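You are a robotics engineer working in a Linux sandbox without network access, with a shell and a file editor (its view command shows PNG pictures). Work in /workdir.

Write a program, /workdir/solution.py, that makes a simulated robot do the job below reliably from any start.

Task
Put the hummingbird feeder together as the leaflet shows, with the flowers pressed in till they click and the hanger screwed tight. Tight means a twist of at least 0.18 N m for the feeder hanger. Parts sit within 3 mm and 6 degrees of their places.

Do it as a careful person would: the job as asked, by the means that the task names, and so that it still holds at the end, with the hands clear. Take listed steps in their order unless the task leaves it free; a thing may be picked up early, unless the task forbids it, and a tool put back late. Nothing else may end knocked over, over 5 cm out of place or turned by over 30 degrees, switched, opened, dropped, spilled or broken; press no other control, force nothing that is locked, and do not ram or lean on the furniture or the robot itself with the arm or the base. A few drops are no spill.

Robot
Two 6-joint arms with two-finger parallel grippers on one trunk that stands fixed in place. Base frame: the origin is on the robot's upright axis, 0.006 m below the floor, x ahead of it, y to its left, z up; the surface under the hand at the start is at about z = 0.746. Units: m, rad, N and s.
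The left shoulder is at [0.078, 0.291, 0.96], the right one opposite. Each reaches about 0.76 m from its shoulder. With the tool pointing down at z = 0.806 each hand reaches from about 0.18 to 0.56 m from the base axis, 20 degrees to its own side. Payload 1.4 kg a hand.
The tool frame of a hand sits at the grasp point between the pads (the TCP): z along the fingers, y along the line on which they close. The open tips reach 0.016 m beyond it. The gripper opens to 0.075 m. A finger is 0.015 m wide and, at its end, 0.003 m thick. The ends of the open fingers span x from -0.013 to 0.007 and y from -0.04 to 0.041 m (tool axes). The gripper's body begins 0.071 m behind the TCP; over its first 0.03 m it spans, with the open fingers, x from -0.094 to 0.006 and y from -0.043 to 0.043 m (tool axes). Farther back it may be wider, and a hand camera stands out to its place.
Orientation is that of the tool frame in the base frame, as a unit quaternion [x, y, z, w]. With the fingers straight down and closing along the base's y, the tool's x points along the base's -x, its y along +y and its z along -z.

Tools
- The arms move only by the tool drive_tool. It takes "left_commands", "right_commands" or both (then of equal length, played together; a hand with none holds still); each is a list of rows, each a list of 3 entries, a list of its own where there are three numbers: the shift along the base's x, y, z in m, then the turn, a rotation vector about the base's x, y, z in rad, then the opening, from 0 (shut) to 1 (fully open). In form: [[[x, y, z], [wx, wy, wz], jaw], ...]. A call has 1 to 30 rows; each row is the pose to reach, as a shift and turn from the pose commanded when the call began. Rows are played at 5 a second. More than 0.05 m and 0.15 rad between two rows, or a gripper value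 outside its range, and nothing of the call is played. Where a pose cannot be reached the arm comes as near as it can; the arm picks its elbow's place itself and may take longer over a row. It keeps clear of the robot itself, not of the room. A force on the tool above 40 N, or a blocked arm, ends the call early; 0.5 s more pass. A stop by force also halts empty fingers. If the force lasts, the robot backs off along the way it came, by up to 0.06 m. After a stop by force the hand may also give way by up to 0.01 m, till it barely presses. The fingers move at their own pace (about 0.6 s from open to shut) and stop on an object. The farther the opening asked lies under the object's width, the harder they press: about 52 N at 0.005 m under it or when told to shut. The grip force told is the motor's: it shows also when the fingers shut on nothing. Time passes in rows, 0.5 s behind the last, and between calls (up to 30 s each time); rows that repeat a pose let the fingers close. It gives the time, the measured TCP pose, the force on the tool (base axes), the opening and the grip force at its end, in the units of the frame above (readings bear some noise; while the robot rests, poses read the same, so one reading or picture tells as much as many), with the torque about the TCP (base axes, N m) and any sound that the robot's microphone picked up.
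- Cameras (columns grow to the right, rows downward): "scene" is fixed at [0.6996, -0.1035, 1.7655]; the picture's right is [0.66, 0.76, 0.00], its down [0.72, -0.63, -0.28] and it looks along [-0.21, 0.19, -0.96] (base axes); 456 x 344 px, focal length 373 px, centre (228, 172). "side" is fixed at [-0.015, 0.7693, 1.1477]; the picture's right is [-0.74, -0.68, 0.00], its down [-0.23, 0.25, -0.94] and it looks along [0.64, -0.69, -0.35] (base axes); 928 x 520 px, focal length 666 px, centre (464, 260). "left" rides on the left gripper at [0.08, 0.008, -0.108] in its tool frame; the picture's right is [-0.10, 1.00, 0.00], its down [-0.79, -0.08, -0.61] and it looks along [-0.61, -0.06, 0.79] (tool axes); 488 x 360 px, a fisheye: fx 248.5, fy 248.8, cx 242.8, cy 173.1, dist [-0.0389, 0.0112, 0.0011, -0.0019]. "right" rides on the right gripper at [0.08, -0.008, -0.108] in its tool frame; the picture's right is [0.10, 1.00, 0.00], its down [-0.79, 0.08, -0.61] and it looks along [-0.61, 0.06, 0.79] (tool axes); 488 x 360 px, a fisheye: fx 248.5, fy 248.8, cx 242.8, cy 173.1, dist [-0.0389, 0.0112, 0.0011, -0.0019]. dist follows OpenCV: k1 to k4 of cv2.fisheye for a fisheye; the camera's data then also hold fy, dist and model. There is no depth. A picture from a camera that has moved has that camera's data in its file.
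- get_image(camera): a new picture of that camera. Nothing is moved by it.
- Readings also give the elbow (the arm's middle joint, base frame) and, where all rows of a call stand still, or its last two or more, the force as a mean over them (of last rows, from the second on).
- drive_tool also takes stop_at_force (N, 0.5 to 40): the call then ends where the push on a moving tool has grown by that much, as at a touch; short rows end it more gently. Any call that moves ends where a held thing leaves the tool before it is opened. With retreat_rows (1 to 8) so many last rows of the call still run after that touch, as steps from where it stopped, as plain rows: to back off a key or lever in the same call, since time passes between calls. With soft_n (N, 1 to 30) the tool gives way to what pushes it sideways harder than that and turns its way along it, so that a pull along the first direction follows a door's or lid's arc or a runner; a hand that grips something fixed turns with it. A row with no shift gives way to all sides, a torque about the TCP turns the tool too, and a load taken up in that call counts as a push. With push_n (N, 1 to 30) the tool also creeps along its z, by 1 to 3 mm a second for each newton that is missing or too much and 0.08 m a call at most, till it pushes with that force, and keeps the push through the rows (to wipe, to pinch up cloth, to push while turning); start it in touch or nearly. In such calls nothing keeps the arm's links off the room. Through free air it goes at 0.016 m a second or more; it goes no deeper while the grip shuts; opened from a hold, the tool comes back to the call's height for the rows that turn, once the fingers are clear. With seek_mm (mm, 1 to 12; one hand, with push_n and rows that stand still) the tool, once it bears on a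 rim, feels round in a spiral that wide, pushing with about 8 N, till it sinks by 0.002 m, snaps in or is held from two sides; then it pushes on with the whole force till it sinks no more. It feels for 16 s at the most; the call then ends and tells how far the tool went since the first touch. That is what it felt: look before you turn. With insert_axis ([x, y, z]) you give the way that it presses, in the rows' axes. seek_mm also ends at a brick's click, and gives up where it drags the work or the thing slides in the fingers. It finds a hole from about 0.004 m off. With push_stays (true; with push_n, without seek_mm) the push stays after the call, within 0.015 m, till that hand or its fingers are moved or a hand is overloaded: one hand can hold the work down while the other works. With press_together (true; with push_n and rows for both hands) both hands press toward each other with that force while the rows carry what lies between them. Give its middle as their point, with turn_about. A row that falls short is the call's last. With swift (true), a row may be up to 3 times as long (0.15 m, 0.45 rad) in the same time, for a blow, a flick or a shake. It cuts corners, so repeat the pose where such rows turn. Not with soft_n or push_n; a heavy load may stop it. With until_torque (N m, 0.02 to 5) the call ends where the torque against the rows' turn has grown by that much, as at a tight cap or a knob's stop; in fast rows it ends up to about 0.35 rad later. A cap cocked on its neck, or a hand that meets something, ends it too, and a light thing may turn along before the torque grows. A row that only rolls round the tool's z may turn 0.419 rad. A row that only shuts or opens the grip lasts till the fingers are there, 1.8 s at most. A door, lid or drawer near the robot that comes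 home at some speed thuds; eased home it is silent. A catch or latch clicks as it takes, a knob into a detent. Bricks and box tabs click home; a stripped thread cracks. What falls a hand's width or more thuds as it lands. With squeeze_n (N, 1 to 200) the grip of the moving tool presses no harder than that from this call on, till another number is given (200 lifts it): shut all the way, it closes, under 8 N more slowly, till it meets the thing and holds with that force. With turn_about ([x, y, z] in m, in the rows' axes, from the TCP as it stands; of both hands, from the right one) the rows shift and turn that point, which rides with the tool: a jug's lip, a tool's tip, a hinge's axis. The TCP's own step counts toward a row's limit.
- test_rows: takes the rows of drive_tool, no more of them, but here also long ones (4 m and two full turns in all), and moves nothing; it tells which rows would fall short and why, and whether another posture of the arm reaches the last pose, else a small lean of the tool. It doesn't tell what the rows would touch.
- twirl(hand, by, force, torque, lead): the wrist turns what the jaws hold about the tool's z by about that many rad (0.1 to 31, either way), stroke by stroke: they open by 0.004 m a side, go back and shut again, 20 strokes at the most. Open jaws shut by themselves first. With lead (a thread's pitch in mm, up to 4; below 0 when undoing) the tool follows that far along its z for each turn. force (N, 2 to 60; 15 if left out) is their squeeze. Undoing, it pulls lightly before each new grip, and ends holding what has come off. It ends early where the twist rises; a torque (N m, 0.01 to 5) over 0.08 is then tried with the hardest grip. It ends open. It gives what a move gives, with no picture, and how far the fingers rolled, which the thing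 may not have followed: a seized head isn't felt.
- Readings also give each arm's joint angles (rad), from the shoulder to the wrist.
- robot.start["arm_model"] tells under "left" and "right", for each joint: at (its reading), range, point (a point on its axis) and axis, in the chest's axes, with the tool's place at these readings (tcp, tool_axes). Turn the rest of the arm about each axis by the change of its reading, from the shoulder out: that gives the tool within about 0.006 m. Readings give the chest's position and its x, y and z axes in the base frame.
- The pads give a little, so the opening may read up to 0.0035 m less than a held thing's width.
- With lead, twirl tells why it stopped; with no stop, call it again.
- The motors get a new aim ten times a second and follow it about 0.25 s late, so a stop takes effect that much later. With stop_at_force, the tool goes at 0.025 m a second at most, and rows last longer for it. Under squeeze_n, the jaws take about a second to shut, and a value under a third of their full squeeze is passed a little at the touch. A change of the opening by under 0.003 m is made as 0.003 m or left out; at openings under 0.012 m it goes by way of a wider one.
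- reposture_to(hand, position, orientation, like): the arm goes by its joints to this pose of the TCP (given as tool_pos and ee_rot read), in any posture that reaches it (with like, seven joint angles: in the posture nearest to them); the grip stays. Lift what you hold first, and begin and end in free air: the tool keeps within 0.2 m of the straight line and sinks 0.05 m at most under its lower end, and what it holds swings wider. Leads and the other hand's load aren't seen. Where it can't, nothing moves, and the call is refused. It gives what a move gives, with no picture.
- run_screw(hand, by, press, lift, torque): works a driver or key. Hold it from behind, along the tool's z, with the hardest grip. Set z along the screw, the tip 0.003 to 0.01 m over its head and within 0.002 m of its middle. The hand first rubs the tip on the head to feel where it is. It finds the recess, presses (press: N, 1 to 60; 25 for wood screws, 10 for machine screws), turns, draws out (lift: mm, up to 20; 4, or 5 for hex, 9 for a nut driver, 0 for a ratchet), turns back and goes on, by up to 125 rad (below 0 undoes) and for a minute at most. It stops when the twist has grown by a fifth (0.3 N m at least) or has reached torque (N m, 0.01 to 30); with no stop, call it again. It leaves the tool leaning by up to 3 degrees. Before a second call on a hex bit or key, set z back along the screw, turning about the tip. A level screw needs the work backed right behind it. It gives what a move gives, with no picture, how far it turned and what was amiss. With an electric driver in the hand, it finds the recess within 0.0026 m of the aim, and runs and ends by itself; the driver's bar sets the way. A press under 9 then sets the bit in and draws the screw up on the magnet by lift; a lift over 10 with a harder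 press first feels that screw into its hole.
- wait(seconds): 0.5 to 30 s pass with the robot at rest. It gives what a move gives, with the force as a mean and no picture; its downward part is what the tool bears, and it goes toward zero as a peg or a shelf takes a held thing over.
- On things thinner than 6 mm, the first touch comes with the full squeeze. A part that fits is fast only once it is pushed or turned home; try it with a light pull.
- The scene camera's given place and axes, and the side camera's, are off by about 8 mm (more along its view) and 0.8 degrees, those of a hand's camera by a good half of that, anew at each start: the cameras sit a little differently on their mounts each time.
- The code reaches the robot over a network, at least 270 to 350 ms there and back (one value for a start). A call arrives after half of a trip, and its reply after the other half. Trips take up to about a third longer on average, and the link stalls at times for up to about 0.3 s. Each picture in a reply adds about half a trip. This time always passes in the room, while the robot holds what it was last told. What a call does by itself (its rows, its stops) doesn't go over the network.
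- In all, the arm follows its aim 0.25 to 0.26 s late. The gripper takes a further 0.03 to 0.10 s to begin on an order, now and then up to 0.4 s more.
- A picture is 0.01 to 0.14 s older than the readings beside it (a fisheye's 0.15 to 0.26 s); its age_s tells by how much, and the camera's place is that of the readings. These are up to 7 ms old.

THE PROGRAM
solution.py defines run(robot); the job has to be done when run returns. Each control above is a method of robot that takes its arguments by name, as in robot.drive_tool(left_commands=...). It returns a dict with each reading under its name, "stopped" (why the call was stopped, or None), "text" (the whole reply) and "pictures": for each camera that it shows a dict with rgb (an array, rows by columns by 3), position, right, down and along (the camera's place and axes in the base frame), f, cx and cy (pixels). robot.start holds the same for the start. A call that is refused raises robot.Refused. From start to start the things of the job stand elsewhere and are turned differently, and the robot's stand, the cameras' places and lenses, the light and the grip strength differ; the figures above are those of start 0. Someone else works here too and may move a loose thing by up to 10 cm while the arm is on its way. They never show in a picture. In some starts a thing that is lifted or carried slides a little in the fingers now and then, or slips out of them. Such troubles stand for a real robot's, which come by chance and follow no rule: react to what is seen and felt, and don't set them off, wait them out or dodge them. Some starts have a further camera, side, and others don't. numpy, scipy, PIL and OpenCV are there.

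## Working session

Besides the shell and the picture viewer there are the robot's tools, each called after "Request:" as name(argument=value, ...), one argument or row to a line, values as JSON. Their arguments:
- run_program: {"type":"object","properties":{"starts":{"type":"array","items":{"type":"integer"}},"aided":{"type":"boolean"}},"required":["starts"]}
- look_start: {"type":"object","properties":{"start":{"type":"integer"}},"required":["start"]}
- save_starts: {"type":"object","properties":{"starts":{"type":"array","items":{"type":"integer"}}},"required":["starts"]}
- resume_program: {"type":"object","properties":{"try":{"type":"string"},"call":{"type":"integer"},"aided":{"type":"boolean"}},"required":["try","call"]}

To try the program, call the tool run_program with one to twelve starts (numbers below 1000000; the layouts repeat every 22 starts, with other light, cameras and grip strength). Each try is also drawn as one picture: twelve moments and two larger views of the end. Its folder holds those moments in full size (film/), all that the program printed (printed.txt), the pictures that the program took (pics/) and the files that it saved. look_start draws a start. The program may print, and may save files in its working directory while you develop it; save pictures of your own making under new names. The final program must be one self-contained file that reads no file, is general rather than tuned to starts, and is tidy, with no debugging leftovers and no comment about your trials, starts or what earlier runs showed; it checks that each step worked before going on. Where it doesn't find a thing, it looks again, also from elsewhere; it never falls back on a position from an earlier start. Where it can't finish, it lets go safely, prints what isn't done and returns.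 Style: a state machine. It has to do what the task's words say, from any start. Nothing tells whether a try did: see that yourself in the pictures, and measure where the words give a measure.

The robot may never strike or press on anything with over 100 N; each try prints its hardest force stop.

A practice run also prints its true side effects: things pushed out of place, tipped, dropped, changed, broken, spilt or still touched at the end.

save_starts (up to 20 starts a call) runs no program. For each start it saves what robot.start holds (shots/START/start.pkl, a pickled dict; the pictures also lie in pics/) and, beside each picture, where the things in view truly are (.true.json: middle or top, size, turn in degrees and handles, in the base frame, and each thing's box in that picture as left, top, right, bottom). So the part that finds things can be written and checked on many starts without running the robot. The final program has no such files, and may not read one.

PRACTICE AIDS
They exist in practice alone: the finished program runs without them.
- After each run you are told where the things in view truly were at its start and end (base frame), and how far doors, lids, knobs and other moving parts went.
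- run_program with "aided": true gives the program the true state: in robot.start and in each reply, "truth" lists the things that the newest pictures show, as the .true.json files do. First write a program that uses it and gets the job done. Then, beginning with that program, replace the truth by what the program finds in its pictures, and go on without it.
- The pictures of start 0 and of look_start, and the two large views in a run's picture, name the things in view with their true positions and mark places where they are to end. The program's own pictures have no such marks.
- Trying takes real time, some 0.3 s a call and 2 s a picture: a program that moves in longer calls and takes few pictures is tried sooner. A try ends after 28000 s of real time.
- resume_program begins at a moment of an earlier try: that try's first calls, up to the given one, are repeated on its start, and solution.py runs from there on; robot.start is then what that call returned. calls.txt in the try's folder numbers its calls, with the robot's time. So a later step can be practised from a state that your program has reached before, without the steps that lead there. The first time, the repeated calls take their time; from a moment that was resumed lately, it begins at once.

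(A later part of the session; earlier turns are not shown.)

```bash
cd /workdir && cat src/a_geometry.py src/b_picture.py src/c_shapes.py
```

```text
from collections import namedtuple
from enum import Enum
from functools import cached_property, lru_cache
from itertools import product

import cv2
import numpy as np
from scipy.spatial import ConvexHull
from scipy.spatial.transform import Rotation

# ---------------------------------------------------------------------------
# Poses (4 x 4 matrices, base frame unless the name says otherwise)
# ---------------------------------------------------------------------------
MM = 1e-3
DEG = np.pi / 180
EX, EY, EZ = np.eye(3)
HANDS = ("left", "right")
OTHER = {"left": "right", "right": "left"}
norm = np.linalg.norm


def unit(v):
    v = np.asarray(v, float)
    return v / np.maximum(np.sqrt((v * v).sum(-1, keepdims=True)), 1e-12)


def cross(a, b):
    return a[..., [1, 2, 0]] * b[..., [2, 0, 1]] - a[..., [2, 0, 1]] * b[..., [1, 2, 0]]


def skew(v):
    return np.array([[0, -v[2], v[1]], [v[2], 0, -v[0]], [-v[1], v[0], 0]], float)


def rot(v):
    """Rotation matrix of a rotation vector."""
    angle = norm(v)
    if angle < 1e-12:
        return np.eye(3)
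    k = skew(v) / angle
    return np.eye(3) + np.sin(angle) * k + (1 - np.cos(angle)) * k @ k


def rotvec(matrix):
    return Rotation.from_matrix(matrix[:3, :3]).as_rotvec()


def pose(position=(0, 0, 0), axes=None):
    out = np.eye(4)
    out[:3, 3] = position
    if axes is not None:
        out[:3, :3] = axes
    return out


def inv(t):
    return pose(-t[:3, :3].T @ t[:3, 3], t[:3, :3].T)


def apply(t, points):
    return np.asarray(points, float) @ t[:3, :3].T + t[:3, 3]


def moved(t, step):
    """The pose shifted by step[:3] and, if given, turned about its origin by step[3:]."""
    step = np.asarray(step, float)
    return pose(t[:3, 3] + step[:3], rot(step[3:]) @ t[:3, :3] if len(step) > 3 else t[:3, :3])


def step_to(a, b):
    """The step for which moved(a, step) is b."""
    return np.r_[b[:3, 3] - a[:3, 3], rotvec(b[:3, :3] @ a[:3, :3].T)]


def turned(t, turn, centre):
    """The pose turned about a point."""
    r = rot(turn)
    return pose(centre - r @ centre, r) @ t


def turn_onto(a, b):
    """Shortest rotation vector that takes direction a to direction b."""
    a, b = unit(a), unit(b)
    axis = cross(a, b)
    if norm(axis) < 1e-9 and a @ b < 0:
        return np.pi * unit(cross(a, EX if abs(a[0]) < 0.9 else EY))
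    return unit(axis) * np.arctan2(norm(axis), a @ b)


def angle_between(a, b):
    return norm(turn_onto(a, b))


def tilt_of(t):
    return np.arccos(np.clip(t[2, 2], -1, 1))


def wrap(angle, period=2 * np.pi):
    return (angle + period / 2) % period - period / 2


@lru_cache(maxsize=4096)
def tool_axes(yaw, pitch, roll=0.0):
    """Fingers down, tipped forward by pitch (the camera goes under), heading along yaw."""
    return rot(EZ * yaw) @ rot(-EY * pitch) @ np.diag([-1.0, 1.0, -1.0]) @ rot(EZ * roll)


# ---------------------------------------------------------------------------
# Arm kinematics
# ---------------------------------------------------------------------------
class Kinematics:
    """Forward and closed-form inverse kinematics of one arm."""

    USED = [0, 1, 3, 4, 5, 6]
    ZERO = np.array([0, 0, np.pi / 2, 0, np.pi / 2, 0])    # upper arm up, the rest straight ahead

    def __init__(self, start, hand):
        model = start["arm_model"][hand]
        chest = np.array(start["chest position"], float)
        self.range = np.array(model["range"])[self.USED]
        self.zero = np.array(model["at"])[self.USED]
        self.points = np.array(model["point"])[self.USED] + chest
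        self.axes = unit(np.array(model["axis"])[self.USED])
        axes = Rotation.from_matrix(np.array(model["tool_axes"]).T).as_matrix()
        self.tool = pose(np.array(model["tcp"]) + chest, axes)
        tool, points, axes = self.chain(self.ZERO)
        self.zero, self.points, self.axes = self.ZERO, points, np.round(axes)
        self.tool = pose(tool[:3, 3], np.round(tool[:3, :3]))
        self.base = points[0]
        self.wrist = apply(inv(self.tool), [points[4, 0], points[3, 1], points[3, 2]])

    def chain(self, q):
        """The tool's pose, and a point on and the direction of each joint's axis."""
        r, t = np.eye(3), np.zeros(3)
        points, axes = np.empty((6, 3)), np.empty((6, 3))
        for i in range(6):
            points[i], axes[i] = r @ self.points[i] + t, r @ self.axes[i]
            r = r @ rot(self.axes[i] * (q[i] - self.zero[i]))
            t = points[i] - r @ self.points[i]
        return pose(t, r) @ self.tool, points, axes

    def jacobian(self, q):
        tool, points, axes = self.chain(q)
        return np.vstack([cross(axes, tool[:3, 3] - points).T, axes.T])

    def solve(self, tools, offsets=0.0):
        """Joint angles for (..., 4, 4) tool poses, and the least room (rad) to any limit."""
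        p = self.points
        x, z = tools[..., :3, 0], tools[..., :3, 2]
        wrist = tools[..., :3, 3] + tools[..., :3, :3] @ self.wrist - [p[0, 0], p[0, 1], p[1, 2]]
        yaw = np.arctan2(wrist[..., 1], wrist[..., 0])
        ahead = np.stack([np.cos(yaw), np.sin(yaw), 0 * yaw], -1)
        aside = np.stack([-np.sin(yaw), np.cos(yaw), 0 * yaw], -1)
        pitch = np.arctan2(-z[..., 2], (z * ahead).sum(-1))
        swing = np.arcsin(np.clip((z * aside).sum(-1), -1, 1))
        under = -ahead * np.sin(pitch)[..., None] - EZ * np.cos(pitch)[..., None]
        roll = np.arctan2((cross(under, x) * z).sum(-1), (under * x).sum(-1))
        link = p[4, 0] - p[3, 0]
        r = np.hypot(wrist[..., 0], wrist[..., 1]) - (p[1, 0] - p[0, 0]) - link * np.cos(pitch)
        h = wrist[..., 2] + link * np.sin(pitch)
        upper, fore, span = norm(p[2] - p[1]), norm(p[3] - p[2]), np.hypot(r, h)
        bend = np.arccos(np.clip((span**2 - upper**2 - fore**2) / (2 * upper * fore), -1, 1))
        lean = np.arctan2(r, h) - np.arctan2(fore * np.sin(bend), upper + fore * np.cos(bend))
        elbow = bend - np.arctan2(p[3, 0] - p[2, 0], p[3, 2] - p[2, 2])
        q = np.stack([yaw, lean, elbow, pitch - lean - elbow, swing, roll], -1)
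        q = q * self.axes.sum(1) + self.ZERO - offsets
        room = np.minimum(q - self.range[:, 0], self.range[:, 1] - q).min(-1)
        return q, np.minimum(room, bend - 0.2 - 10 * np.maximum(span - upper - fore, 0))

    def bearing(self, point):
        return np.arctan2(point[1] - self.base[1], point[0] - self.base[0])

    def distance(self, point):
        return norm(np.asarray(point)[..., :2] - self.base[:2], axis=-1)


# ---------------------------------------------------------------------------
# Pictures
# ---------------------------------------------------------------------------
RED, YELLOW, GREEN, DARK = range(4)


def sample(image, px):
    """Bilinear lookup of a one-channel picture at (..., 2) pixel positions."""
    h, w = image.shape
    u, v = np.clip(px[..., 0], 0, w - 1.001), np.clip(px[..., 1], 0, h - 1.001)
    i, j = v.astype(int), u.astype(int)
    a, b = v - i, u - j
    return ((1 - a) * ((1 - b) * image[i, j] + b * image[i, j + 1])
            + a * ((1 - b) * image[i + 1, j] + b * image[i + 1, j + 1]))


def grown(mask, by):
    return cv2.dilate(mask, np.ones((2 * by + 1, 2 * by + 1), np.uint8))


class Picture:
    """A white-balanced picture with its lens model, colour scores and colour masks."""

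    def __init__(self, name, data):
        self.name = name
        self.focal = np.array([data["f"], data.get("fy", data["f"])])
        self.centre = np.array([data["cx"], data["cy"]])
        self.dist = np.array(data["dist"]) if data.get("model") == "fisheye" else None
        axes = np.array([data["right"], data["down"], data["along"]]).T
        self.given = pose(data["position"], Rotation.from_matrix(axes).as_matrix())
        self.pose = self.given
        rgb = cv2.GaussianBlur(np.asarray(data["rgb"], np.float32), (0, 0), 0.6)
        self.size = np.array(rgb.shape[1::-1])
        self.rgb = rgb / self.cast(rgb)
        r, g, b = np.moveaxis(self.rgb, -1, 0)
        level = self.rgb.max(-1) + 12
        self.score = [r - g, np.minimum(r, g) - b, g - r, -60 * np.log(self.rgb.mean(-1) + 60)]
        self.mask = [(r - g > 0.36 * level) & (g - b < 0.3 * (r - b)),
                     (r - b > 0.42 * level) & (g - b > 0.42 * (r - b)) & (r > 0.95 * g),
                     (g - r > 0.16 * level) & (g - b > 0.1 * level)]

    @staticmethod
    def cast(rgb):
        """The colour of the nearly grey surfaces."""
        px = rgb[::4, ::4].reshape(-1, 3)
        px = px[(px.min(1) > 45) & (px.max(1) < 245)]
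        px = px / px.mean(1, keepdims=True)
        cast = np.ones(3, np.float32)
        for spread in (0.25, 0.1, 0.05):
            near = px[np.abs(px - cast).max(1) < spread]
            if len(near) > 200:
                cast = np.median(near, 0)
        return cast

    def distort(self, angle):
        return angle * np.polyval(np.r_[self.dist[::-1], 1], angle**2)

    def project(self, points):
        """Pixels of points given in the camera's frame."""
        xy, z = points[..., :2], points[..., 2:]
        if self.dist is None:
            return xy / np.maximum(z, 1e-3) * self.focal + self.centre
        r = np.maximum(norm(xy, axis=-1, keepdims=True), 1e-12)
        return xy / r * self.distort(np.minimum(np.arctan2(r, z), 1.5)) * self.focal + self.centre

    def rays(self, px):
        """Unit directions of pixels, in the camera's frame."""
        xy = (np.asarray(px, float) - self.centre) / self.focal
        if self.dist is None:
            return unit(np.concatenate([xy, np.ones_like(xy[..., :1])], -1))
        angle = r = norm(xy, axis=-1, keepdims=True)
        for _ in range(5):
            angle = angle + r - self.distort(angle)
        return np.concatenate([unit(xy) * np.sin(angle), np.cos(angle)], -1)

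    def pixels(self, points):
        return self.project(apply(inv(self.pose), points))

    def on_level(self, px, z):
        """Where the pixels' rays meet the level plane at height z."""
        d = self.rays(px) @ self.pose[:3, :3].T
        return self.pose[:3, 3] + d * (z - self.pose[2, 3]) / np.minimum(d[..., 2:], -1e-3)

    def shows(self, px):
        """Which pixels lie in the picture."""
        inside = ((px > 2) & (px < self.size - 3)).all(-1)
        if self.dist is not None:
            inside &= norm((px - self.centre) / self.focal, axis=-1) < 1.0
        return inside

    def edges(self, px, normals, colours, reach):
        """Offset along each outward normal to where its colour falls off, and how steeply."""
        steps = np.arange(-reach - 1, reach + 1.01, 0.5)
        lines = px[:, None] + steps[:, None] * normals[:, None]
        profile = np.zeros(lines.shape[:2])
        for colour in np.unique(colours):
            profile[colours == colour] = sample(self.score[colour], lines[colours == colour])
        fall, steps = profile[:, :-2] - profile[:, 2:], steps[1:-1]
        peaks = (fall[:, 1:-1] >= fall[:, :-2]) & (fall[:, 1:-1] >= fall[:, 2:])
        best = (fall[:, 1:-1] * peaks * (1 - 0.4 * (steps[1:-1] / reach)**2)).argmax(1)
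        rows = np.arange(len(px))
        a, b, c = fall[rows, best], fall[rows, best + 1], fall[rows, best + 2]
        offset = steps[best + 1] + 0.25 * np.clip((c - a) / np.maximum(2 * b - a - c, 1e-6), -1, 1)
        return offset, b * peaks[rows, best]


# ---------------------------------------------------------------------------
# Shapes (a part's origin is the middle of its underside, its z is its axis)
# ---------------------------------------------------------------------------
def circle(radius, z, count=24, centre=(0, 0)):
    """Points on a level circle that is given in mm."""
    a = np.arange(count) * 2 * np.pi / count
    return np.stack([centre[0] + radius * np.cos(a), centre[1] + radius * np.sin(a), z + 0 * a], 1) * MM


def lathe(profile, count=24, centre=(0, 0)):
    """Corners of a turned solid, from (radius, height) pairs in mm."""
    return np.vstack([circle(r, z, count, centre) for r, z in profile])


def box(xs, ys, zs):
    """Corners of a box whose spans are given in mm."""
    return np.array([[x, y, z] for x in xs for y in ys for z in zs]) * MM


def bar(a, b, radius):
    """Corners of a round bar between two points; the radius is in mm."""
    end = circle(radius, 0, 8) @ rot(turn_onto(EZ, b - a)).T
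    return np.vstack([a + end, b + end])


def sides_of(corners):
    return np.concatenate([corners[1:], corners[:1]]) - corners


def along(corners, spacing):
    """Evenly spaced points on a closed polygon, and the direction there."""
    sides = sides_of(corners)
    ends = np.cumsum(norm(sides, axis=1))
    count = int(min(max(ends[-1] / spacing, 8), 120))
    at = (np.arange(count) + 0.5) * ends[-1] / count
    side = np.searchsorted(ends, at)
    direction = unit(sides[side])
    return corners[side] + sides[side] - direction * (ends[side] - at)[:, None], direction


class Hull:
    """A convex solid, for lines of sight and clearances."""

    def __init__(self, corners):
        self.corners = corners
        self.planes = np.unique(ConvexHull(corners).equations.round(6), axis=0)
        self.centre = (corners.max(0) + corners.min(0)) / 2
        self.radius = norm(corners - self.centre, axis=1).max()

    def heights(self, points):
        return points @ self.planes[:, :3].T + self.planes[:, 3]

    def distance(self, points):
        return self.heights(points).max(-1)

    def skin(self, spacing):
        """Its corners, and points on its edges about that far apart."""
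        faces = self.corners[ConvexHull(self.corners).simplices]
        points = np.linspace(faces, np.roll(faces, 1, 1), 16).reshape(-1, 3)
        return np.vstack([self.corners, points[np.unique(points // spacing, axis=0, return_index=True)[1]]])

    def hides(self, eye, points, margin):
        """Which points lie behind the solid, grown by the margin, as seen from the eye."""
        to_centre, reach = self.centre - eye, self.radius + 2 * abs(margin)
        if to_centre @ to_centre - (unit(points - eye) @ to_centre).max(initial=0)**2 > reach**2:
            return np.zeros(len(points), bool)
        a, b = self.heights(eye) - margin, self.heights(points) - margin
        share = a / np.where(a == b, 1e-12, a - b)
        enter = np.where(a > 0, np.where(b > 0, 2, share), 0).max(-1)
        leave = np.where((a <= 0) & (b > 0), share, 1).min(-1)
        return enter < leave


class Shape:
    """A kind of thing: how it looks, what room it takes and how it can rest on the table.

    colour, area (mm2) and anchor: the patch by which it is noticed, and that patch's middle.
    fold: how often its look repeats in a turn (0: round).  rests: tilts at which it can lie.
    lit and shaded: (colour, corners) of convex solids; from far above, the lit ones stand out
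    against the shaded ones.  wires: (colour, closed polygon, radius).  holes: (colour, rim,
    +1 in an upper face or -1 in a lower one).  bulk: corners of the solids that block the view.
    brim: points on its thin outer pieces.  slack: how far (mm) all this may be off.
    """

    def __init__(self, name, colour, area, fold, rests, bulk, lit, shaded=(), wires=(), holes=(), brim=None,
                 anchor=EZ * 14 * MM, slack=0.1):
        self.name, self.colour, self.area, self.fold, self.anchor = name, colour, area * MM**2, fold, anchor
        self.rests, self.slack = [tilt * DEG for tilt in rests], slack
        self.lit, self.shaded, self.wires, self.holes = list(lit), list(shaded), wires, holes
        self.hulls = [Hull(corners) for corners in bulk]
        self.screens = self.hulls + ([Hull(brim)] if shaded else [])
        self.solids = bulk + ([] if brim is None else [brim])
        self.points = np.vstack(self.solids)
        self.radius, self.height = norm(self.points[:, :2], axis=1).max(), self.points[:, 2].max()
        self.middle = EZ * self.height / 2
        self.extent = max(self.radius, self.height / 2)

    def outline(self, eye, focal):
        """Outline points seen from the eye, their outward directions and their colours."""
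        view, distance = rot(turn_onto(EZ, self.middle - eye)), norm(self.middle - eye)
        pixel = distance / focal

        def flat(points):
            p = (points - eye) @ view
            return p[:, :2] / np.maximum(p[:, 2:], 1e-3)

        def rim(corners, spacing):
            points, tangent = along(corners, spacing * pixel)
            return points, unit(cross(tangent, points - eye))

        pieces, areas = [], []
        for i, (colour, corners) in enumerate(self.lit + self.shaded):
            layer = int(i < len(self.lit) or eye[2] < self.height or distance < 0.16)
            xy = flat(corners)
            order = cv2.convexHull(xy.astype(np.float32), returnPoints=False)[:, 0]
            areas.append((colour, layer, xy[order]))
            pieces.append(rim(corners[order], 2) + (colour, layer))
        for colour, corners, radius in self.wires:
            points, out = rim(corners, 3)
            pieces += [(points + s * radius * out, s * out, colour, 1) for s in (1, -1)]
        for colour, corners, side in self.holes:
            if side * unit(eye - corners[0])[2] > 0.3:
                pieces.append(rim(corners[::side], 1.5) + (colour, 2))
        points, out = (np.vstack([p[i] for p in pieces]) for i in (0, 1))
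        colours, layers = (np.repeat([p[i] for p in pieces], [len(p[0]) for p in pieces]) for i in (2, 3))
        beside = points + 1.5 * pixel * out
        probes = np.stack([flat(beside), flat(points - 2.5 * pixel * out)])
        keep = np.ones(len(points), bool)
        for colour, layer, polygon in areas:
            inward = sides_of(polygon)[:, ::-1] * [-1, 1]
            outer, inner = (probes @ inward.T >= (polygon * inward).sum(1)).all(-1)
            keep &= ~((colours == colour) & ((outer & (layers <= layer)) | (inner & (layers < layer))))
        for colour, corners, radius in self.wires:
            core = along(corners, radius)[0]
            gaps = norm(probes[0][:, None] - flat(core), axis=-1) * norm(core - eye, axis=1)
            keep &= (colours != colour) | (gaps.min(1) > radius)
        for hull in self.hulls:
            keep &= ~hull.hides(eye, np.where(layers[:, None] == 2, points, beside), -0.8 * MM)
        return points[keep], out[keep], colours[keep]

    def resting(self, xy, level, tilt, heading=0.0):
        """The pose in which it lies on a level surface with its middle over xy."""
        axes = rot(EZ * heading) @ rot(EX * tilt)
        origin = np.asarray(xy)[:2] - (axes @ self.middle)[:2]
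        return pose(np.r_[origin, level - (self.points @ axes[2]).min()], axes)


PERCH_RADIUS, PERCH_Z = 90, 21
PORTS = circle(45, 11, 5)
EYE = circle(10.8, 0)[:, [0, 2, 1]] + EZ * 61 * MM
SHEET = pose(EZ * 5 * MM, rot(EX * 60 * DEG))        # the leaflet's face


def printed(x, y, half_width, half_height):
    """An ellipse on the leaflet, given in mm."""
    return apply(SHEET, circle(1, 0) * [half_width, half_height, 1] + np.array([x, y, 0]) * MM)


DISH = Shape(
    "dish", RED, 2500, 4, [0],
    bulk=[lathe([(57, 0), (68, 30)], 48), lathe([(5, 30), (5, 69)], 12), lathe([(2.5, 69), (2.5, 81)], 8)],
    lit=[(YELLOW, lathe([(2.6, 68), (2.6, 79.3), (1.7, 80.5)], 12))]
    + [(RED, bar(0.74 * end, end, 2.3)) for end in circle(PERCH_RADIUS, PERCH_Z, 4)],
    wires=[(RED, circle(PERCH_RADIUS, PERCH_Z), 2.6 * MM)],
    brim=lathe([(PERCH_RADIUS + 3, PERCH_Z), (PERCH_RADIUS, PERCH_Z + 3)], 48))
COVER = Shape(
    "cover", RED, 14000, 5, [0],
    bulk=[lathe([(62, 0), (68, 8), (68, 11), (55, 11), (42, 11), (28, 11)], 48), lathe([(15, 11), (15, 31)])],
    lit=[(RED, lathe([(67.9, 8.5), (68, 11)], 72)), (RED, lathe([(15, 11), (15, 31)]))],
    holes=[(RED, port + circle(4.7, 0, 16), 1) for port in PORTS] + [(RED, circle(5.7, 31, 16), 1)])
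FLOWER = Shape(
    "flower", YELLOW, 500, 5, [0, 180, 73],
    bulk=[lathe([(4, 0), (4, 10.7)], 12), lathe([(8.9, 10.7), (8.9, 21)], 12)],
    lit=[(YELLOW, lathe([(5.2, 21.7), (4.2, 22.4), (2, 22.9)], 16, c / MM)) for c in circle(7.4, 0, 5)],
    shaded=[(YELLOW, lathe([(3.2, 0), (4.2, 1.3), (4.2, 10.7)], 16)), (YELLOW, lathe([(8.9, 10.7), (8.9, 21)]))]
    + [(YELLOW, np.vstack([circle(5.2, 21.7, 16, c / MM), circle(3.6, 12.5, 8, 0.77 * c / MM)]))
       for c in circle(7.4, 0, 5)],
    holes=[(YELLOW, circle(2.2, 22, 10), 1)], brim=lathe([(12, 21), (12, 23)]))
GUARD = Shape(
    "ant guard", GREEN, 1700, 0, [0, 180, 90],
    bulk=[lathe([(24, 0), (24, 16), (12, 16)], 32)],
    lit=[(GREEN, lathe([(23.9, 0.3), (23.9, 15.7)], 40))],
    holes=[(GREEN, circle(5.7, 15.7, 16), 1), (GREEN, circle(5.7, 0.3, 16), -1)])
HANGER = Shape(
    "hanger", YELLOW, 1000, 2, [0, 102],
    bulk=[lathe([(14, 0), (14, 16.5)]), lathe([(2.7, 16.5), (2.7, 34), (2.7, 50)], 8)],
    lit=[(YELLOW, lathe([(13.1, 0), (13.8, 0.7), (13.8, 15.7), (13.1, 16.4)], 32)),
         (YELLOW, lathe([(7, 16.4), (2.8, 21)], 12)), (YELLOW, lathe([(2.8, 17), (2.8, 50)], 12))],
    wires=[(YELLOW, EYE, 1.9 * MM)], holes=[(YELLOW, circle(3, 0, 12), -1)],
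    brim=np.vstack([EYE * 1.18 - EZ * 11 * MM + EY * y * MM for y in (-2, 2)]))
RACK = Shape(
    "rack", YELLOW, 9000, 2, [0], slack=0.7,
    bulk=[box((-104, 104), (-22, 22), (0, 15))],
    lit=[(YELLOW, box(np.linspace(-104, 104, 7), (-22, 22), (0, 15)))],
    holes=[(YELLOW, circle(5, 15, 16, (x, 0)), 1) for x in range(-80, 81, 40)])
LEAFLET = Shape(
    "leaflet", RED, 1200, 1, [0], slack=4, anchor=printed(127, 61, 0, 0)[0],
    bulk=[np.vstack([apply(SHEET, box((-212, 212), (-4, 300), (-4,))), box((-212, 212), (190,), (0,))])],
    lit=[(RED, printed(*disc)) for disc in ((127, 61, 37, 37), (-25, 54, 50, 27), (-151, 38, 33, 18),
                                            (-49, 196, 33, 19), (51, 183, 33, 18))]
    + [(GREEN, printed(153, 199, 24, 19))])

# Heights of the parts' undersides at home: over the dish's underside, and a flower's over its port.
SEATS = {COVER: 23 * MM, FLOWER: -10.7 * MM, GUARD: 54 * MM, HANGER: 70 * MM}


class Gripper:
    """The gripper's solids and its fingers' outline in the tool frame, at one opening."""

    name, fold, middle = "gripper", 0, np.zeros(3)
    EDGE = np.array([[-58, 0.8, -46.5], [-16.2, 0.2, 1.7], [-3.7, 0.1, 14.9], [6.2, 0.3, 15.8],
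                     [6.8, 2.7, 15.5], [6.6, 7.6, -11.5], [6.3, 23.0, -47.7]]) * MM
    TIP = np.array([[7, 0, 16], [7, 2.7, 16], [-3, 0, 16], [-3, 2.7, 16],
                    [7, 0, -11.5], [7, 7.6, -11.5], [-28, 0, -11.5], [-24, 7.6, -11.5]]) * MM
    ROOT = np.vstack([TIP[4:], box((7, -60), (0, 24), (-48,)), box((7, -82), (0, 24), (-58, -72))])
    BODY = [Hull(box((-94, 6), (-52, 52), (-71, -110))),
            Hull(lathe([(32, -110), (32, -200)], 12, (-44, 0))),
            Hull(bar(np.array([-20, 0, -118]) * MM, np.array([87, 0, -118]) * MM, 6)),
            Hull(np.vstack([box((71, 103), (-20, 20), (-118,)), box((87,), (-20, 20), (-102, -134))]))]

    def __init__(self, width):
        self.width = width
        self.fingers = [Hull((corners + EY * width / 2) * [1, side, 1])
                        for corners in (self.TIP, self.ROOT) for side in (1, -1)]
        self.hulls = self.fingers + self.BODY

    @cached_property
    def points(self):
        """Points on its surface, closest together at the fingertips, and a little outside its camera."""
        camera = self.BODY[-1]
        return np.vstack([hull.skin((4 if i < 2 else 14) * MM) for i, hull in enumerate(self.hulls[:-1])]
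                         + [camera.centre + 1.15 * (camera.skin(8 * MM) - camera.centre)])

    def outline(self, eye, focal):
        points, out = [], []
        for side in (1, -1):
            edge = (self.EDGE + EY * self.width / 2) * [1, side, 1]
            for a, b, count in zip(edge, edge[1:], (7, 8, 4, 2, 9, 10)):
                p = np.linspace(a, b, count + 2)[1:-1]
                points.append(p)
                out.append(side * unit(cross(b - a, p - eye)))
        points = np.vstack(points)
        return points, np.vstack(out), np.full(len(points), DARK)


@lru_cache(maxsize=None)
def gripper_by_tenths(tenths):
    return Gripper(tenths * 0.1 * MM)


def gripper_at(width):
    return gripper_by_tenths(round(width / (0.1 * MM)))
```

```bash
cd /workdir && cat src/d_fit.py src/e_world.py
```

```text
# ---------------------------------------------------------------------------
# Fitting a shape's outline to a picture
# ---------------------------------------------------------------------------
class Trace:
    """The visible outline of a shape at a pose, in a picture."""

    def __init__(self, picture, shape, at, hidden):
        eye = picture.pose[:3, 3]
        points, out, colours = shape.outline(apply(inv(at), eye), picture.focal[0])
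        points, out = apply(at, points), out @ at[:3, :3].T
        px = picture.pixels(points)
        keep = picture.shows(px)
        keep[keep] = ~hidden(points[keep])
        self.share = keep.mean() if len(keep) else 0.0
        self.points, out, self.colours, self.px = points[keep], out[keep], colours[keep], px[keep]
        shift = np.stack([picture.pixels(self.points + 1e-5 * e) - self.px for e in np.eye(3)], -1) * 1e5
        tangent = np.einsum("nij,nj->ni", shift, cross(self.points - eye, out))
        self.normals = unit(tangent[:, ::-1] * [1, -1])
        lever = self.points - apply(at, shape.middle)
        self.motion = np.concatenate([shift, cross(lever[:, None], shift)], -1)   # pixels per step

    def __len__(self):
        return len(self.px)


class Fit:
    """The step (shift, and turn about its middle) that lays a shape on its edges in a picture.

    spread is the step's covariance beforehand.  information and pull are what the edges
    say about the step; support is the share of the visible outline that found its edge.
    """

    def __init__(self, picture, shape, at, spread, hidden):
        self.picture, self.shape, self.start, self.spread, self.hidden = picture, shape, at, spread, hidden
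        self.step, self.pose = np.zeros(6), at
        self.promise, self.support, self.surprise = 0.0, 0.0, 0.0
        self.trace = Trace(picture, shape, at, hidden)
        self.share = self.trace.share
        if len(self.trace) >= 10:
            self.search()

    def finish(self):
        reach = np.sqrt((self.trace.motion @ self.spread * self.trace.motion).sum((1, 2)).max(initial=0))
        for reach in (6, 4, 3, 2, 2) if reach > 5 else (3, 2, 2):
            if len(self.trace) >= 10:
                self.trace = Trace(self.picture, self.shape, self.pose, self.hidden)
            if len(self.trace) < 10:
                self.support = 0.0
                break
            self.refine(reach)
        return self

    @staticmethod
    def best(fits, count):
        """Finishes so many of the most promising fits and returns the best of them."""
        chosen = sorted(fits, key=lambda fit: -fit.promise)[:count]
        return max((fit.finish() for fit in chosen), key=lambda fit: fit.support)

    @property
    def good(self):
        return self.support > 0.48 and self.surprise < 25 and self.share > 0.3

    def take(self, step):
        self.step = step
        self.pose = moved(turned(self.start, step[3:], apply(self.start, self.shape.middle)), step[:3])

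    def search(self):
        """Try all likely shifts across the picture."""
        trace, some = self.trace, slice(None, None, 1 + len(self.trace) // 90)
        mean = trace.motion.mean(0)
        across = mean @ self.spread @ mean.T
        span = np.minimum(3.5 * np.sqrt(np.diag(across)), 60) // 1.5
        shifts = 1.5 * np.stack(np.meshgrid(*(np.arange(-s, s + 1) for s in span)), -1).reshape(-1, 2)
        scaled = shifts @ np.linalg.inv(across)
        cost = (scaled * shifts).sum(1)
        steps = scaled[cost < 13] @ mean @ self.spread
        px = trace.px[some] + np.einsum("nij,kj->kni", trace.motion[some], steps)
        total = -0.015 * px.shape[1] * cost[cost < 13]
        for colour in np.unique(trace.colours[some]):
            mine = trace.colours[some] == colour
            image, out = self.picture.score[colour], 1.5 * trace.normals[some][mine]
            total += np.tanh((sample(image, px[:, mine] - out) - sample(image, px[:, mine] + out)) / 30).sum(1)
        self.take(steps[total.argmax()])
        self.promise = total.max() / (px.shape[1] + 10)

    def refine(self, reach):
        trace = self.trace
        offset, strength = self.picture.edges(trace.px, trace.normals, trace.colours, reach)
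        found = strength > np.maximum(2.5, 0.12 * np.percentile(strength, 75))
        rows = np.einsum("ni,nij->nj", trace.normals, trace.motion)
        offset = offset + rows @ self.step
        step, swell = self.step, 0.0                 # swell: blur moves all edges in or out alike
        for _ in range(3):
            miss = offset - rows @ step - swell
            weight = found / (1 + (miss / (0.3 * reach))**2) * min(1, 60 / len(trace)) / 0.5**2
            total, mixed = weight.sum() + 1 / 0.25**2, weight @ rows
            self.information = rows.T @ (rows * weight[:, None]) - np.outer(mixed, mixed) / total
            self.pull = rows.T @ (weight * offset) - mixed * (weight @ offset) / total
            force = np.linalg.solve(np.eye(6) + self.information @ self.spread, self.pull)
            step = self.spread @ force
            swell = weight @ (offset - rows @ step) / total
        self.take(step)
        self.miss, self.surprise = offset - rows @ step - swell, step @ force
        self.support = (found * np.exp(-0.5 * (self.miss / 0.7)**2)).mean()


# ---------------------------------------------------------------------------
# What is known about the arms, the cameras and the parts (one Kalman filter)
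# ---------------------------------------------------------------------------
PLATFORM = Hull(box((-75, 172), (-442, 442), (795, 863)))       # the arms stand on it


def lever(offset):
    """Carries a step (shift, turn) from one point to another that lies at the offset."""
    out = np.eye(6)
    out[:3, 3:] = -skew(offset)
    return out


def spread_of(shift, turn, axes=np.eye(3)):
    """Covariance of a step from deviations in mm and degrees along the given axes."""
    both = np.kron(np.eye(2), axes) * np.r_[np.multiply(shift, MM), np.multiply(turn, DEG)]
    return both @ both.T


def slack_of(shape):
    return spread_of([shape.slack] * 3, [shape.slack * MM / shape.extent / DEG] * 3)


def spins(shape, at, count):
    """Poses turned evenly about the shape's axis, till its look repeats."""
    if not shape.fold:
        return [at]
    return [at @ pose(axes=rot(EZ * 2 * np.pi * i / count / shape.fold)) for i in range(count)]


class Arm:
    """One arm's readings, and the model of how its true pose differs from them."""

    # Joint offsets, base shift and lean, sag, play in the joints, camera mount, and
    # steps of the tool that grow as the elbow straightens beyond each of the knees.
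    MEAN = np.r_[0, 8, 8, 0, 0, 0,   0, 0, -2, 0, -21,   0.5, 0, 8,   [0] * 30] * 1e-3
    PLAY = np.array([1.2, 0.6, 0.7, 1.5, 2.0, 2.5]) * 1e-3
    KNEES = np.array([0.95, 0.77, 0.62])
    DEVIATION = np.r_[12, 15, 15, 50, 50, 50,   10, 4, 4, 4, 12,   0.5, 1, 5,   PLAY * 1e3,
                      5, 4, 5, 6, 6, 6,   np.kron([0.2, 1, 0.7], [12, 45, 15, 70, 25, 100])] * 1e-3
    OFFSET, BASE, SAG, LOOSE, MOUNT, STRETCH = (
        slice(a, b) for a, b in ((0, 6), (6, 11), (11, 14), (14, 20), (20, 26), (26, 44)))

    def __init__(self, name, start, index):
        self.name, self.index = name, index
        self.kinematics = Kinematics(start, name)
        self.side = np.sign(self.kinematics.base[1])
        self.errors = self.MEAN.copy()
        self.joints, self.backlash = np.array(start[name + "_joint angles"])[Kinematics.USED], 0.0
        self.read(start)
        self.given_mount = inv(self.reading) @ Picture(name, start["pictures"][name]).given

    def read(self, reply):
        """Takes in new readings and returns how far each joint has turned."""
        name = self.name
        self.reading = pose(reply[name + "_tool_pos"], Rotation.from_quat(reply[name + "_ee_rot"]).as_matrix())
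        self.width = reply[name + "_grip_width"]
        self.force = np.array(reply.get(name + "_mean force", reply[name + "_wrist_force"]))
        self.moment = np.array(reply[name + "_moment"])
        turn = np.array(reply[name + "_joint angles"])[Kinematics.USED] - self.joints
        self.joints = self.joints + turn
        self.backlash = np.clip(self.backlash - turn[0], -0.002, 0.002)
        return turn

    @property
    def mount(self):
        return moved(self.given_mount, self.errors[self.MOUNT])

    @property
    def stand(self):
        """The error in the place of the arm's base."""
        base = self.errors[self.BASE]
        return moved(turned(np.eye(4), np.r_[base[3:], 0], self.kinematics.base), base[:3])

    def model(self, reading, joints):
        """The true tool pose for these readings, and its change with each error term."""
        tool, points, axes = self.kinematics.chain(joints)
        weights = [(1, 15, points[1:3].mean(0)), (2, 10, points[2:4].mean(0)), (3, 4.5, points[4]),
                   (4, 4, apply(tool, [-0.044, 0, -0.16])), (5, 7, apply(tool, [-0.04, 0, -0.09]))]
        load = sum(-w * cross(axes, at - points)[:, 2] * (np.arange(6) <= j) for j, w, at in weights)
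        sag = load[:, None] * np.array([[0, 1, 0, 0, 0, 0], [0, 0, 1, 0, 0, 0], [0, 0, 0, 1, 1, 1]]).T
        hang = np.tanh(load / 0.05) * [0, 0, 0, 0.0022, 0.0017, 0.003] + self.backlash * np.eye(6)[0]
        e = self.errors
        true_joints = joints + e[self.OFFSET] + sag @ e[self.SAG] + e[self.LOOSE] + hang
        true = self.stand @ self.kinematics.chain(true_joints)[0] @ inv(tool) @ reading
        by_joint = self.kinematics.jacobian(true_joints)
        by_base = lever(true[:3, 3] - self.kinematics.base)[:, :5]
        by_stretch = np.kron(np.maximum(self.KNEES - joints[2], 0), np.kron(np.eye(2), rot(axes[0] * joints[0])))
        return (moved(true, by_stretch @ e[self.STRETCH]),
                np.hstack([by_joint, by_base, by_joint @ sag, by_joint, np.zeros((6, 6)), by_stretch]))

    @property
    def tool(self):
        return self.model(self.reading, self.joints)[0]

    def reading_for(self, tool):
        """The reading at which the tool truly has this pose."""
        reading = tool @ inv(self.tool) @ self.reading
        for _ in range(3):
            reading = tool @ inv(self.model(reading, self.kinematics.solve(reading)[0])[0]) @ reading
        return reading

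    def posture(self, tools):
        """Joint readings for true tool poses, and the least room to any limit."""
        return self.kinematics.solve(inv(self.stand) @ tools, self.errors[self.OFFSET])

    @lru_cache(maxsize=8)
    def links(self, joints):
        """Solids round the upper arm, the forearm, the wrist link and its motor."""
        tool, p, axes = self.kinematics.chain(joints + self.errors[self.OFFSET])
        p, wrist = apply(self.stand, p), apply(self.stand @ tool, self.kinematics.wrist)
        motor = wrist + 1.9 * (p[4] - wrist)
        return [Hull(bar(*link)) for link in ((p[1], p[2], 48), (p[2], p[3], 45), (p[3], wrist, 42), (wrist, motor, 34))]


class Part:
    """A thing; its pose is relative to its holder: the table (None), an arm or another part."""

    def __init__(self, shape, at, index):
        self.shape, self.local, self.index = shape, at, index
        self.holder = None
        self.spin_known = False
        self.done = False            # it is home on the feeder
        self.failures = self.presses = 0

    def rides_on(self, holder):
        return self.holder is holder or (isinstance(self.holder, Part) and self.holder.rides_on(holder))


class World:
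    """Estimates the arms' and cameras' errors, the table's height and the parts' poses."""

    def __init__(self, start):
        self.covariance = np.zeros((0, 0))
        self.arms = {hand: Arm(hand, start, self.grow(Arm.DEVIATION)) for hand in HANDS}
        self.stands = {name: (np.zeros(6), self.grow([0.012] * 3 + [0.012] * 3))
                       for name in start["pictures"] if name not in HANDS}
        self.table, self.table_index = 0.74, self.grow([0.012])
        self.parts = []
        self.slots = [self.grow([0] * 6) for _ in range(18)]
        self.footprints = []         # places where something has been seen to stand on the table

    def grow(self, deviations):
        count = len(self.covariance)
        self.covariance = np.pad(self.covariance, (0, len(deviations)))
        self.covariance[count:, count:] = np.diag(np.square(deviations))
        return np.arange(count, len(self.covariance))

    def blank(self, rows=6):
        return np.zeros((rows, len(self.covariance)))

    def read(self, reply):
        for arm in self.arms.values():
            keep, index = np.exp(-np.abs(arm.read(reply)) / 0.05 - 0.1), arm.index[Arm.LOOSE]
            arm.errors[Arm.LOOSE] *= keep
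            self.covariance[index] *= keep[:, None]
            self.covariance[:, index] *= keep
            self.covariance[index, index] += (1 - keep**2) * Arm.PLAY**2

    def frame(self, thing):
        """The pose of an arm's tool or of a part, and its change with the filter's state."""
        change = self.blank()
        if thing is None:
            return np.eye(4), change
        if isinstance(thing, Arm):
            at, change[:, thing.index] = thing.model(thing.reading, thing.joints)
            return at, change
        return self.carried(thing.holder, thing.local, thing.index)

    def carried(self, holder, local, index):
        base, change = self.frame(holder)
        change = lever(base[:3, :3] @ local[:3, 3]) @ change
        change[:, index] += np.kron(np.eye(2), base[:3, :3])
        return base @ local, change

    def pose(self, thing):
        return self.frame(thing)[0]

    def middle(self, part):
        return apply(self.pose(part), part.shape.middle)

    def aim(self, picture):
        """Gives the picture its camera's true pose; returns that pose's change with the state."""
        if picture.name in self.arms:
            arm = self.arms[picture.name]
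            picture.pose, change = self.carried(arm, arm.mount, arm.index[Arm.MOUNT])
        else:
            error, index = self.stands[picture.name]
            picture.pose, change = moved(picture.given, error), self.blank()
            change[:, index] = np.eye(6)
        return change

    def learn(self, rows, information, pull):
        """Kalman update from evidence, in information form, about rows @ state."""
        shared = self.covariance @ rows.T
        gain = shared @ np.linalg.inv(np.eye(len(rows)) + information @ rows @ shared)
        step = gain @ pull
        self.covariance -= gain @ information @ shared.T
        self.covariance = (self.covariance + self.covariance.T) / 2
        self.table += step[self.table_index[0]]
        for arm in self.arms.values():
            arm.errors += step[arm.index]
        for error, index in self.stands.values():
            error += step[index]
        for part in self.parts:
            part.local = moved(part.local, step[part.index])

    def assume(self, rows, misses, deviations):
        weights = 1 / np.square(deviations)
        self.learn(np.atleast_2d(rows), np.diag(weights), weights * misses)

    def reset(self, part, holder, local, spread):
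        """Forgets all about a part's pose and starts again from this one."""
        part.holder, part.local = holder, local
        self.covariance[part.index] = 0
        self.covariance[:, part.index] = 0
        self.covariance[np.ix_(part.index, part.index)] = spread

    def loosen(self, part, spread):
        """Allows for an unknown step (base axes, about its middle) of the part on its holder."""
        into = (np.kron(np.eye(2), self.pose(part.holder)[:3, :3].T)
                @ lever(self.pose(part)[:3, 3] - self.middle(part)))
        self.covariance[np.ix_(part.index, part.index)] += into @ spread @ into.T

    def all(self, shape):
        return [part for part in self.parts if part.shape is shape]

    def one(self, shape):
        return next(iter(self.all(shape)), None)

    def add(self, shape):
        free = [slot for slot in self.slots if all(slot is not part.index for part in self.parts)]
        self.parts.append(Part(shape, np.eye(4), free[0] if free else self.grow([0] * 6)))
        return self.parts[-1]

    def remove(self, lost):
        self.parts = [part for part in self.parts if part is not lost and not part.rides_on(lost)]

    def reach(self, places):
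        """How far places are from the nearer arm."""
        return np.min([arm.kinematics.distance(places) for arm in self.arms.values()], 0)

    def seats(self, shape):
        """The free places on the feeder for this kind of part: (holder, point in the holder's frame)."""
        dish, cover = self.one(DISH), self.one(COVER)
        if shape is FLOWER:
            seats = [(cover, port + EZ * SEATS[shape]) for port in PORTS] if cover and cover.done else []
        else:
            seats = [(dish, EZ * SEATS[shape])] if dish else []
        return [(holder, point) for holder, point in seats
                if not any(part.holder is holder and norm(part.local[:3, 3] - point) < 0.02 for part in self.all(shape))]

    def put_in(self, part, seat, doubt):
        """Starts again from a seat on the feeder, with a height that is known to so many mm."""
        self.reset(part, seat[0], pose(seat[1]), spread_of([0.5, 0.5, doubt], [doubt, doubt, 10]))
        part.spin_known = False

    def table_places(self):
        """A grid of places that are known to be on the table."""
        sides = ConvexHull(self.footprints).equations
        places = np.mgrid[-0.5:0.8:0.01, -1:1:0.01].reshape(2, -1).T
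        return places[(places @ sides[:, :2].T + sides[:, 2]).max(1) < 0]

    def put_down(self, part, at, doubt):
        """Starts again from a pose that is known to so many mm."""
        self.reset(part, None, at, spread_of([doubt] * 3, [10] * 3))
        part.spin_known = part.shape in (RACK, LEAFLET) or (part.shape is HANGER and tilt_of(at) > 1)
        if apply(at, part.shape.points)[:, 2].min() < self.table + 6 * MM + 3 * self.table_doubt:
            self.settle(part)

    @property
    def table_doubt(self):
        return np.sqrt(self.covariance[self.table_index[0], self.table_index[0]])

    def settle(self, part):
        """Uses that the part lies on the table, if it is near one of its resting tilts."""
        for _ in range(2):
            at, change = self.frame(part)
            tilt = min(part.shape.rests, key=lambda rest: abs(rest - tilt_of(at)))
            if abs(tilt - tilt_of(at)) > 6 * DEG:
                return
            up = EZ * np.cos(tilt) + unit(at[2, :3] * [part.shape is not HANGER, 1, 0]) * np.sin(tilt)
            rows, misses = change[3:5], turn_onto(at[:3, :3] @ up, EZ)[:2]
            if np.sin(tilt) > 0.1 and part.shape is not HANGER:      # free to roll
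                hinge = unit(cross(EZ, at[:3, 2]))[None, :2]
                rows, misses = hinge @ rows, hinge @ misses
            self.assume(rows, misses, np.full(len(rows), 0.015 if np.sin(tilt) > 0.1 else 0.001))
            at, change = self.frame(part)
            change[2, self.table_index] -= 1
            self.assume(change[2], self.table - (part.shape.points @ up).min() - at[2, 3], [0.3 * MM])

    def attach(self, part, holder):
        """From now on the part moves with this holder."""
        at, change = self.frame(part)
        base, base_change = self.frame(holder)
        transfer = np.eye(len(self.covariance))
        transfer[part.index] = (np.kron(np.eye(2), base[:3, :3].T)
                                @ (change - lever(at[:3, 3] - base[:3, 3]) @ base_change))
        self.covariance = transfer @ self.covariance @ transfer.T
        part.holder, part.local = holder, inv(base) @ at

    def screen(self, picture, subjects):
        """A test of which points the robot and the other things hide from the camera."""
        eye, solids = picture.pose[:3, 3], [(np.eye(4), [PLATFORM], 0)]
        for part in self.parts:
            if part not in subjects:
                solids.append((inv(self.pose(part)), part.shape.screens, 0.5 * MM))
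        for arm in self.arms.values():
            own, into = arm.name == picture.name, inv(arm.tool)
            if arm not in subjects:
                held = any(part.holder is arm for part in self.parts if part in subjects)
                gripper = gripper_at(arm.width + (6 * MM if held else 0))
                solids.append((into, gripper.hulls[:-2] if own else gripper.hulls, (1 if own else 2) * MM))
            if not own:
                solids.append((np.eye(4), arm.links(tuple(arm.joints.round(2))), 0))

        def hidden(points):
            out = np.zeros(len(points), bool)
            for into, hulls, margin in solids:
                a, b = apply(into, eye), apply(into, points)
                for hull in hulls:
                    out |= hull.hides(a, b, margin)
            return out
        return hidden

    def relative(self, picture, thing, middle):
        """A thing's pose, and how its place before the camera changes with the state."""
        camera = self.aim(picture)
        at, change = self.frame(thing)
        middle = apply(at, middle)
        return at, lever(middle - at[:3, 3]) @ change - lever(middle - picture.pose[:3, 3]) @ camera

    def match(self, picture, part, extra=0.0):
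        """Fits a part to the picture, without learning from it yet."""
        shape = part.shape
        at, rows = self.relative(picture, part, shape.middle)
        spread, hidden = rows @ self.covariance @ rows.T + slack_of(shape) + extra, self.screen(picture, [part])
        count = 1 if part.spin_known else {DISH: 12, COVER: 8}.get(shape, 4)
        return Fit.best([Fit(picture, shape, at, spread, hidden) for at in spins(shape, at, count)], 4)

    def accept(self, part, fit):
        part.local = inv(self.pose(part.holder)) @ fit.start
        _, rows = self.relative(fit.picture, part, part.shape.middle)
        trust = np.linalg.inv(np.eye(6) + fit.information @ slack_of(part.shape))
        self.learn(rows, trust @ fit.information, trust @ fit.pull)
        self.aim(fit.picture)
        if not part.spin_known:
            part.spin_known = len(fit.trace) > 35 and fit.share > 0.5 and fit.picture.name in HANDS
            self.loosen(part, spread_of([0] * 3, [0, 0, 3 if part.spin_known else 8], self.pose(part)[:3, :3]))

    def see_fingers(self, picture):
        """Finds the camera's place on the gripper from the outline of the fingers."""
        arm = self.arms[picture.name]
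        at, rows = self.relative(picture, arm, Gripper.middle)
        fit = Fit(picture, gripper_at(arm.width), at, rows @ self.covariance @ rows.T, self.screen(picture, [arm]))
        if fit.finish().support > 0.6 and fit.surprise < 30:
            self.learn(rows, fit.information, fit.pull)

    def size(self, picture, part):
        """The part's radius in pixels."""
        return part.shape.radius / norm(self.middle(part) - picture.pose[:3, 3]) * picture.focal[0]

    def see(self, picture):
        """Learns from every part that the picture shows where it is expected; returns the fits."""
        fits = {}
        for part in sorted(self.parts, key=lambda part: -self.size(picture, part)):
            if self.size(picture, part) > 7:
                fit = fits[part] = self.match(picture, part)
                if fit.good:
                    self.accept(part, fit)
        return fits
```

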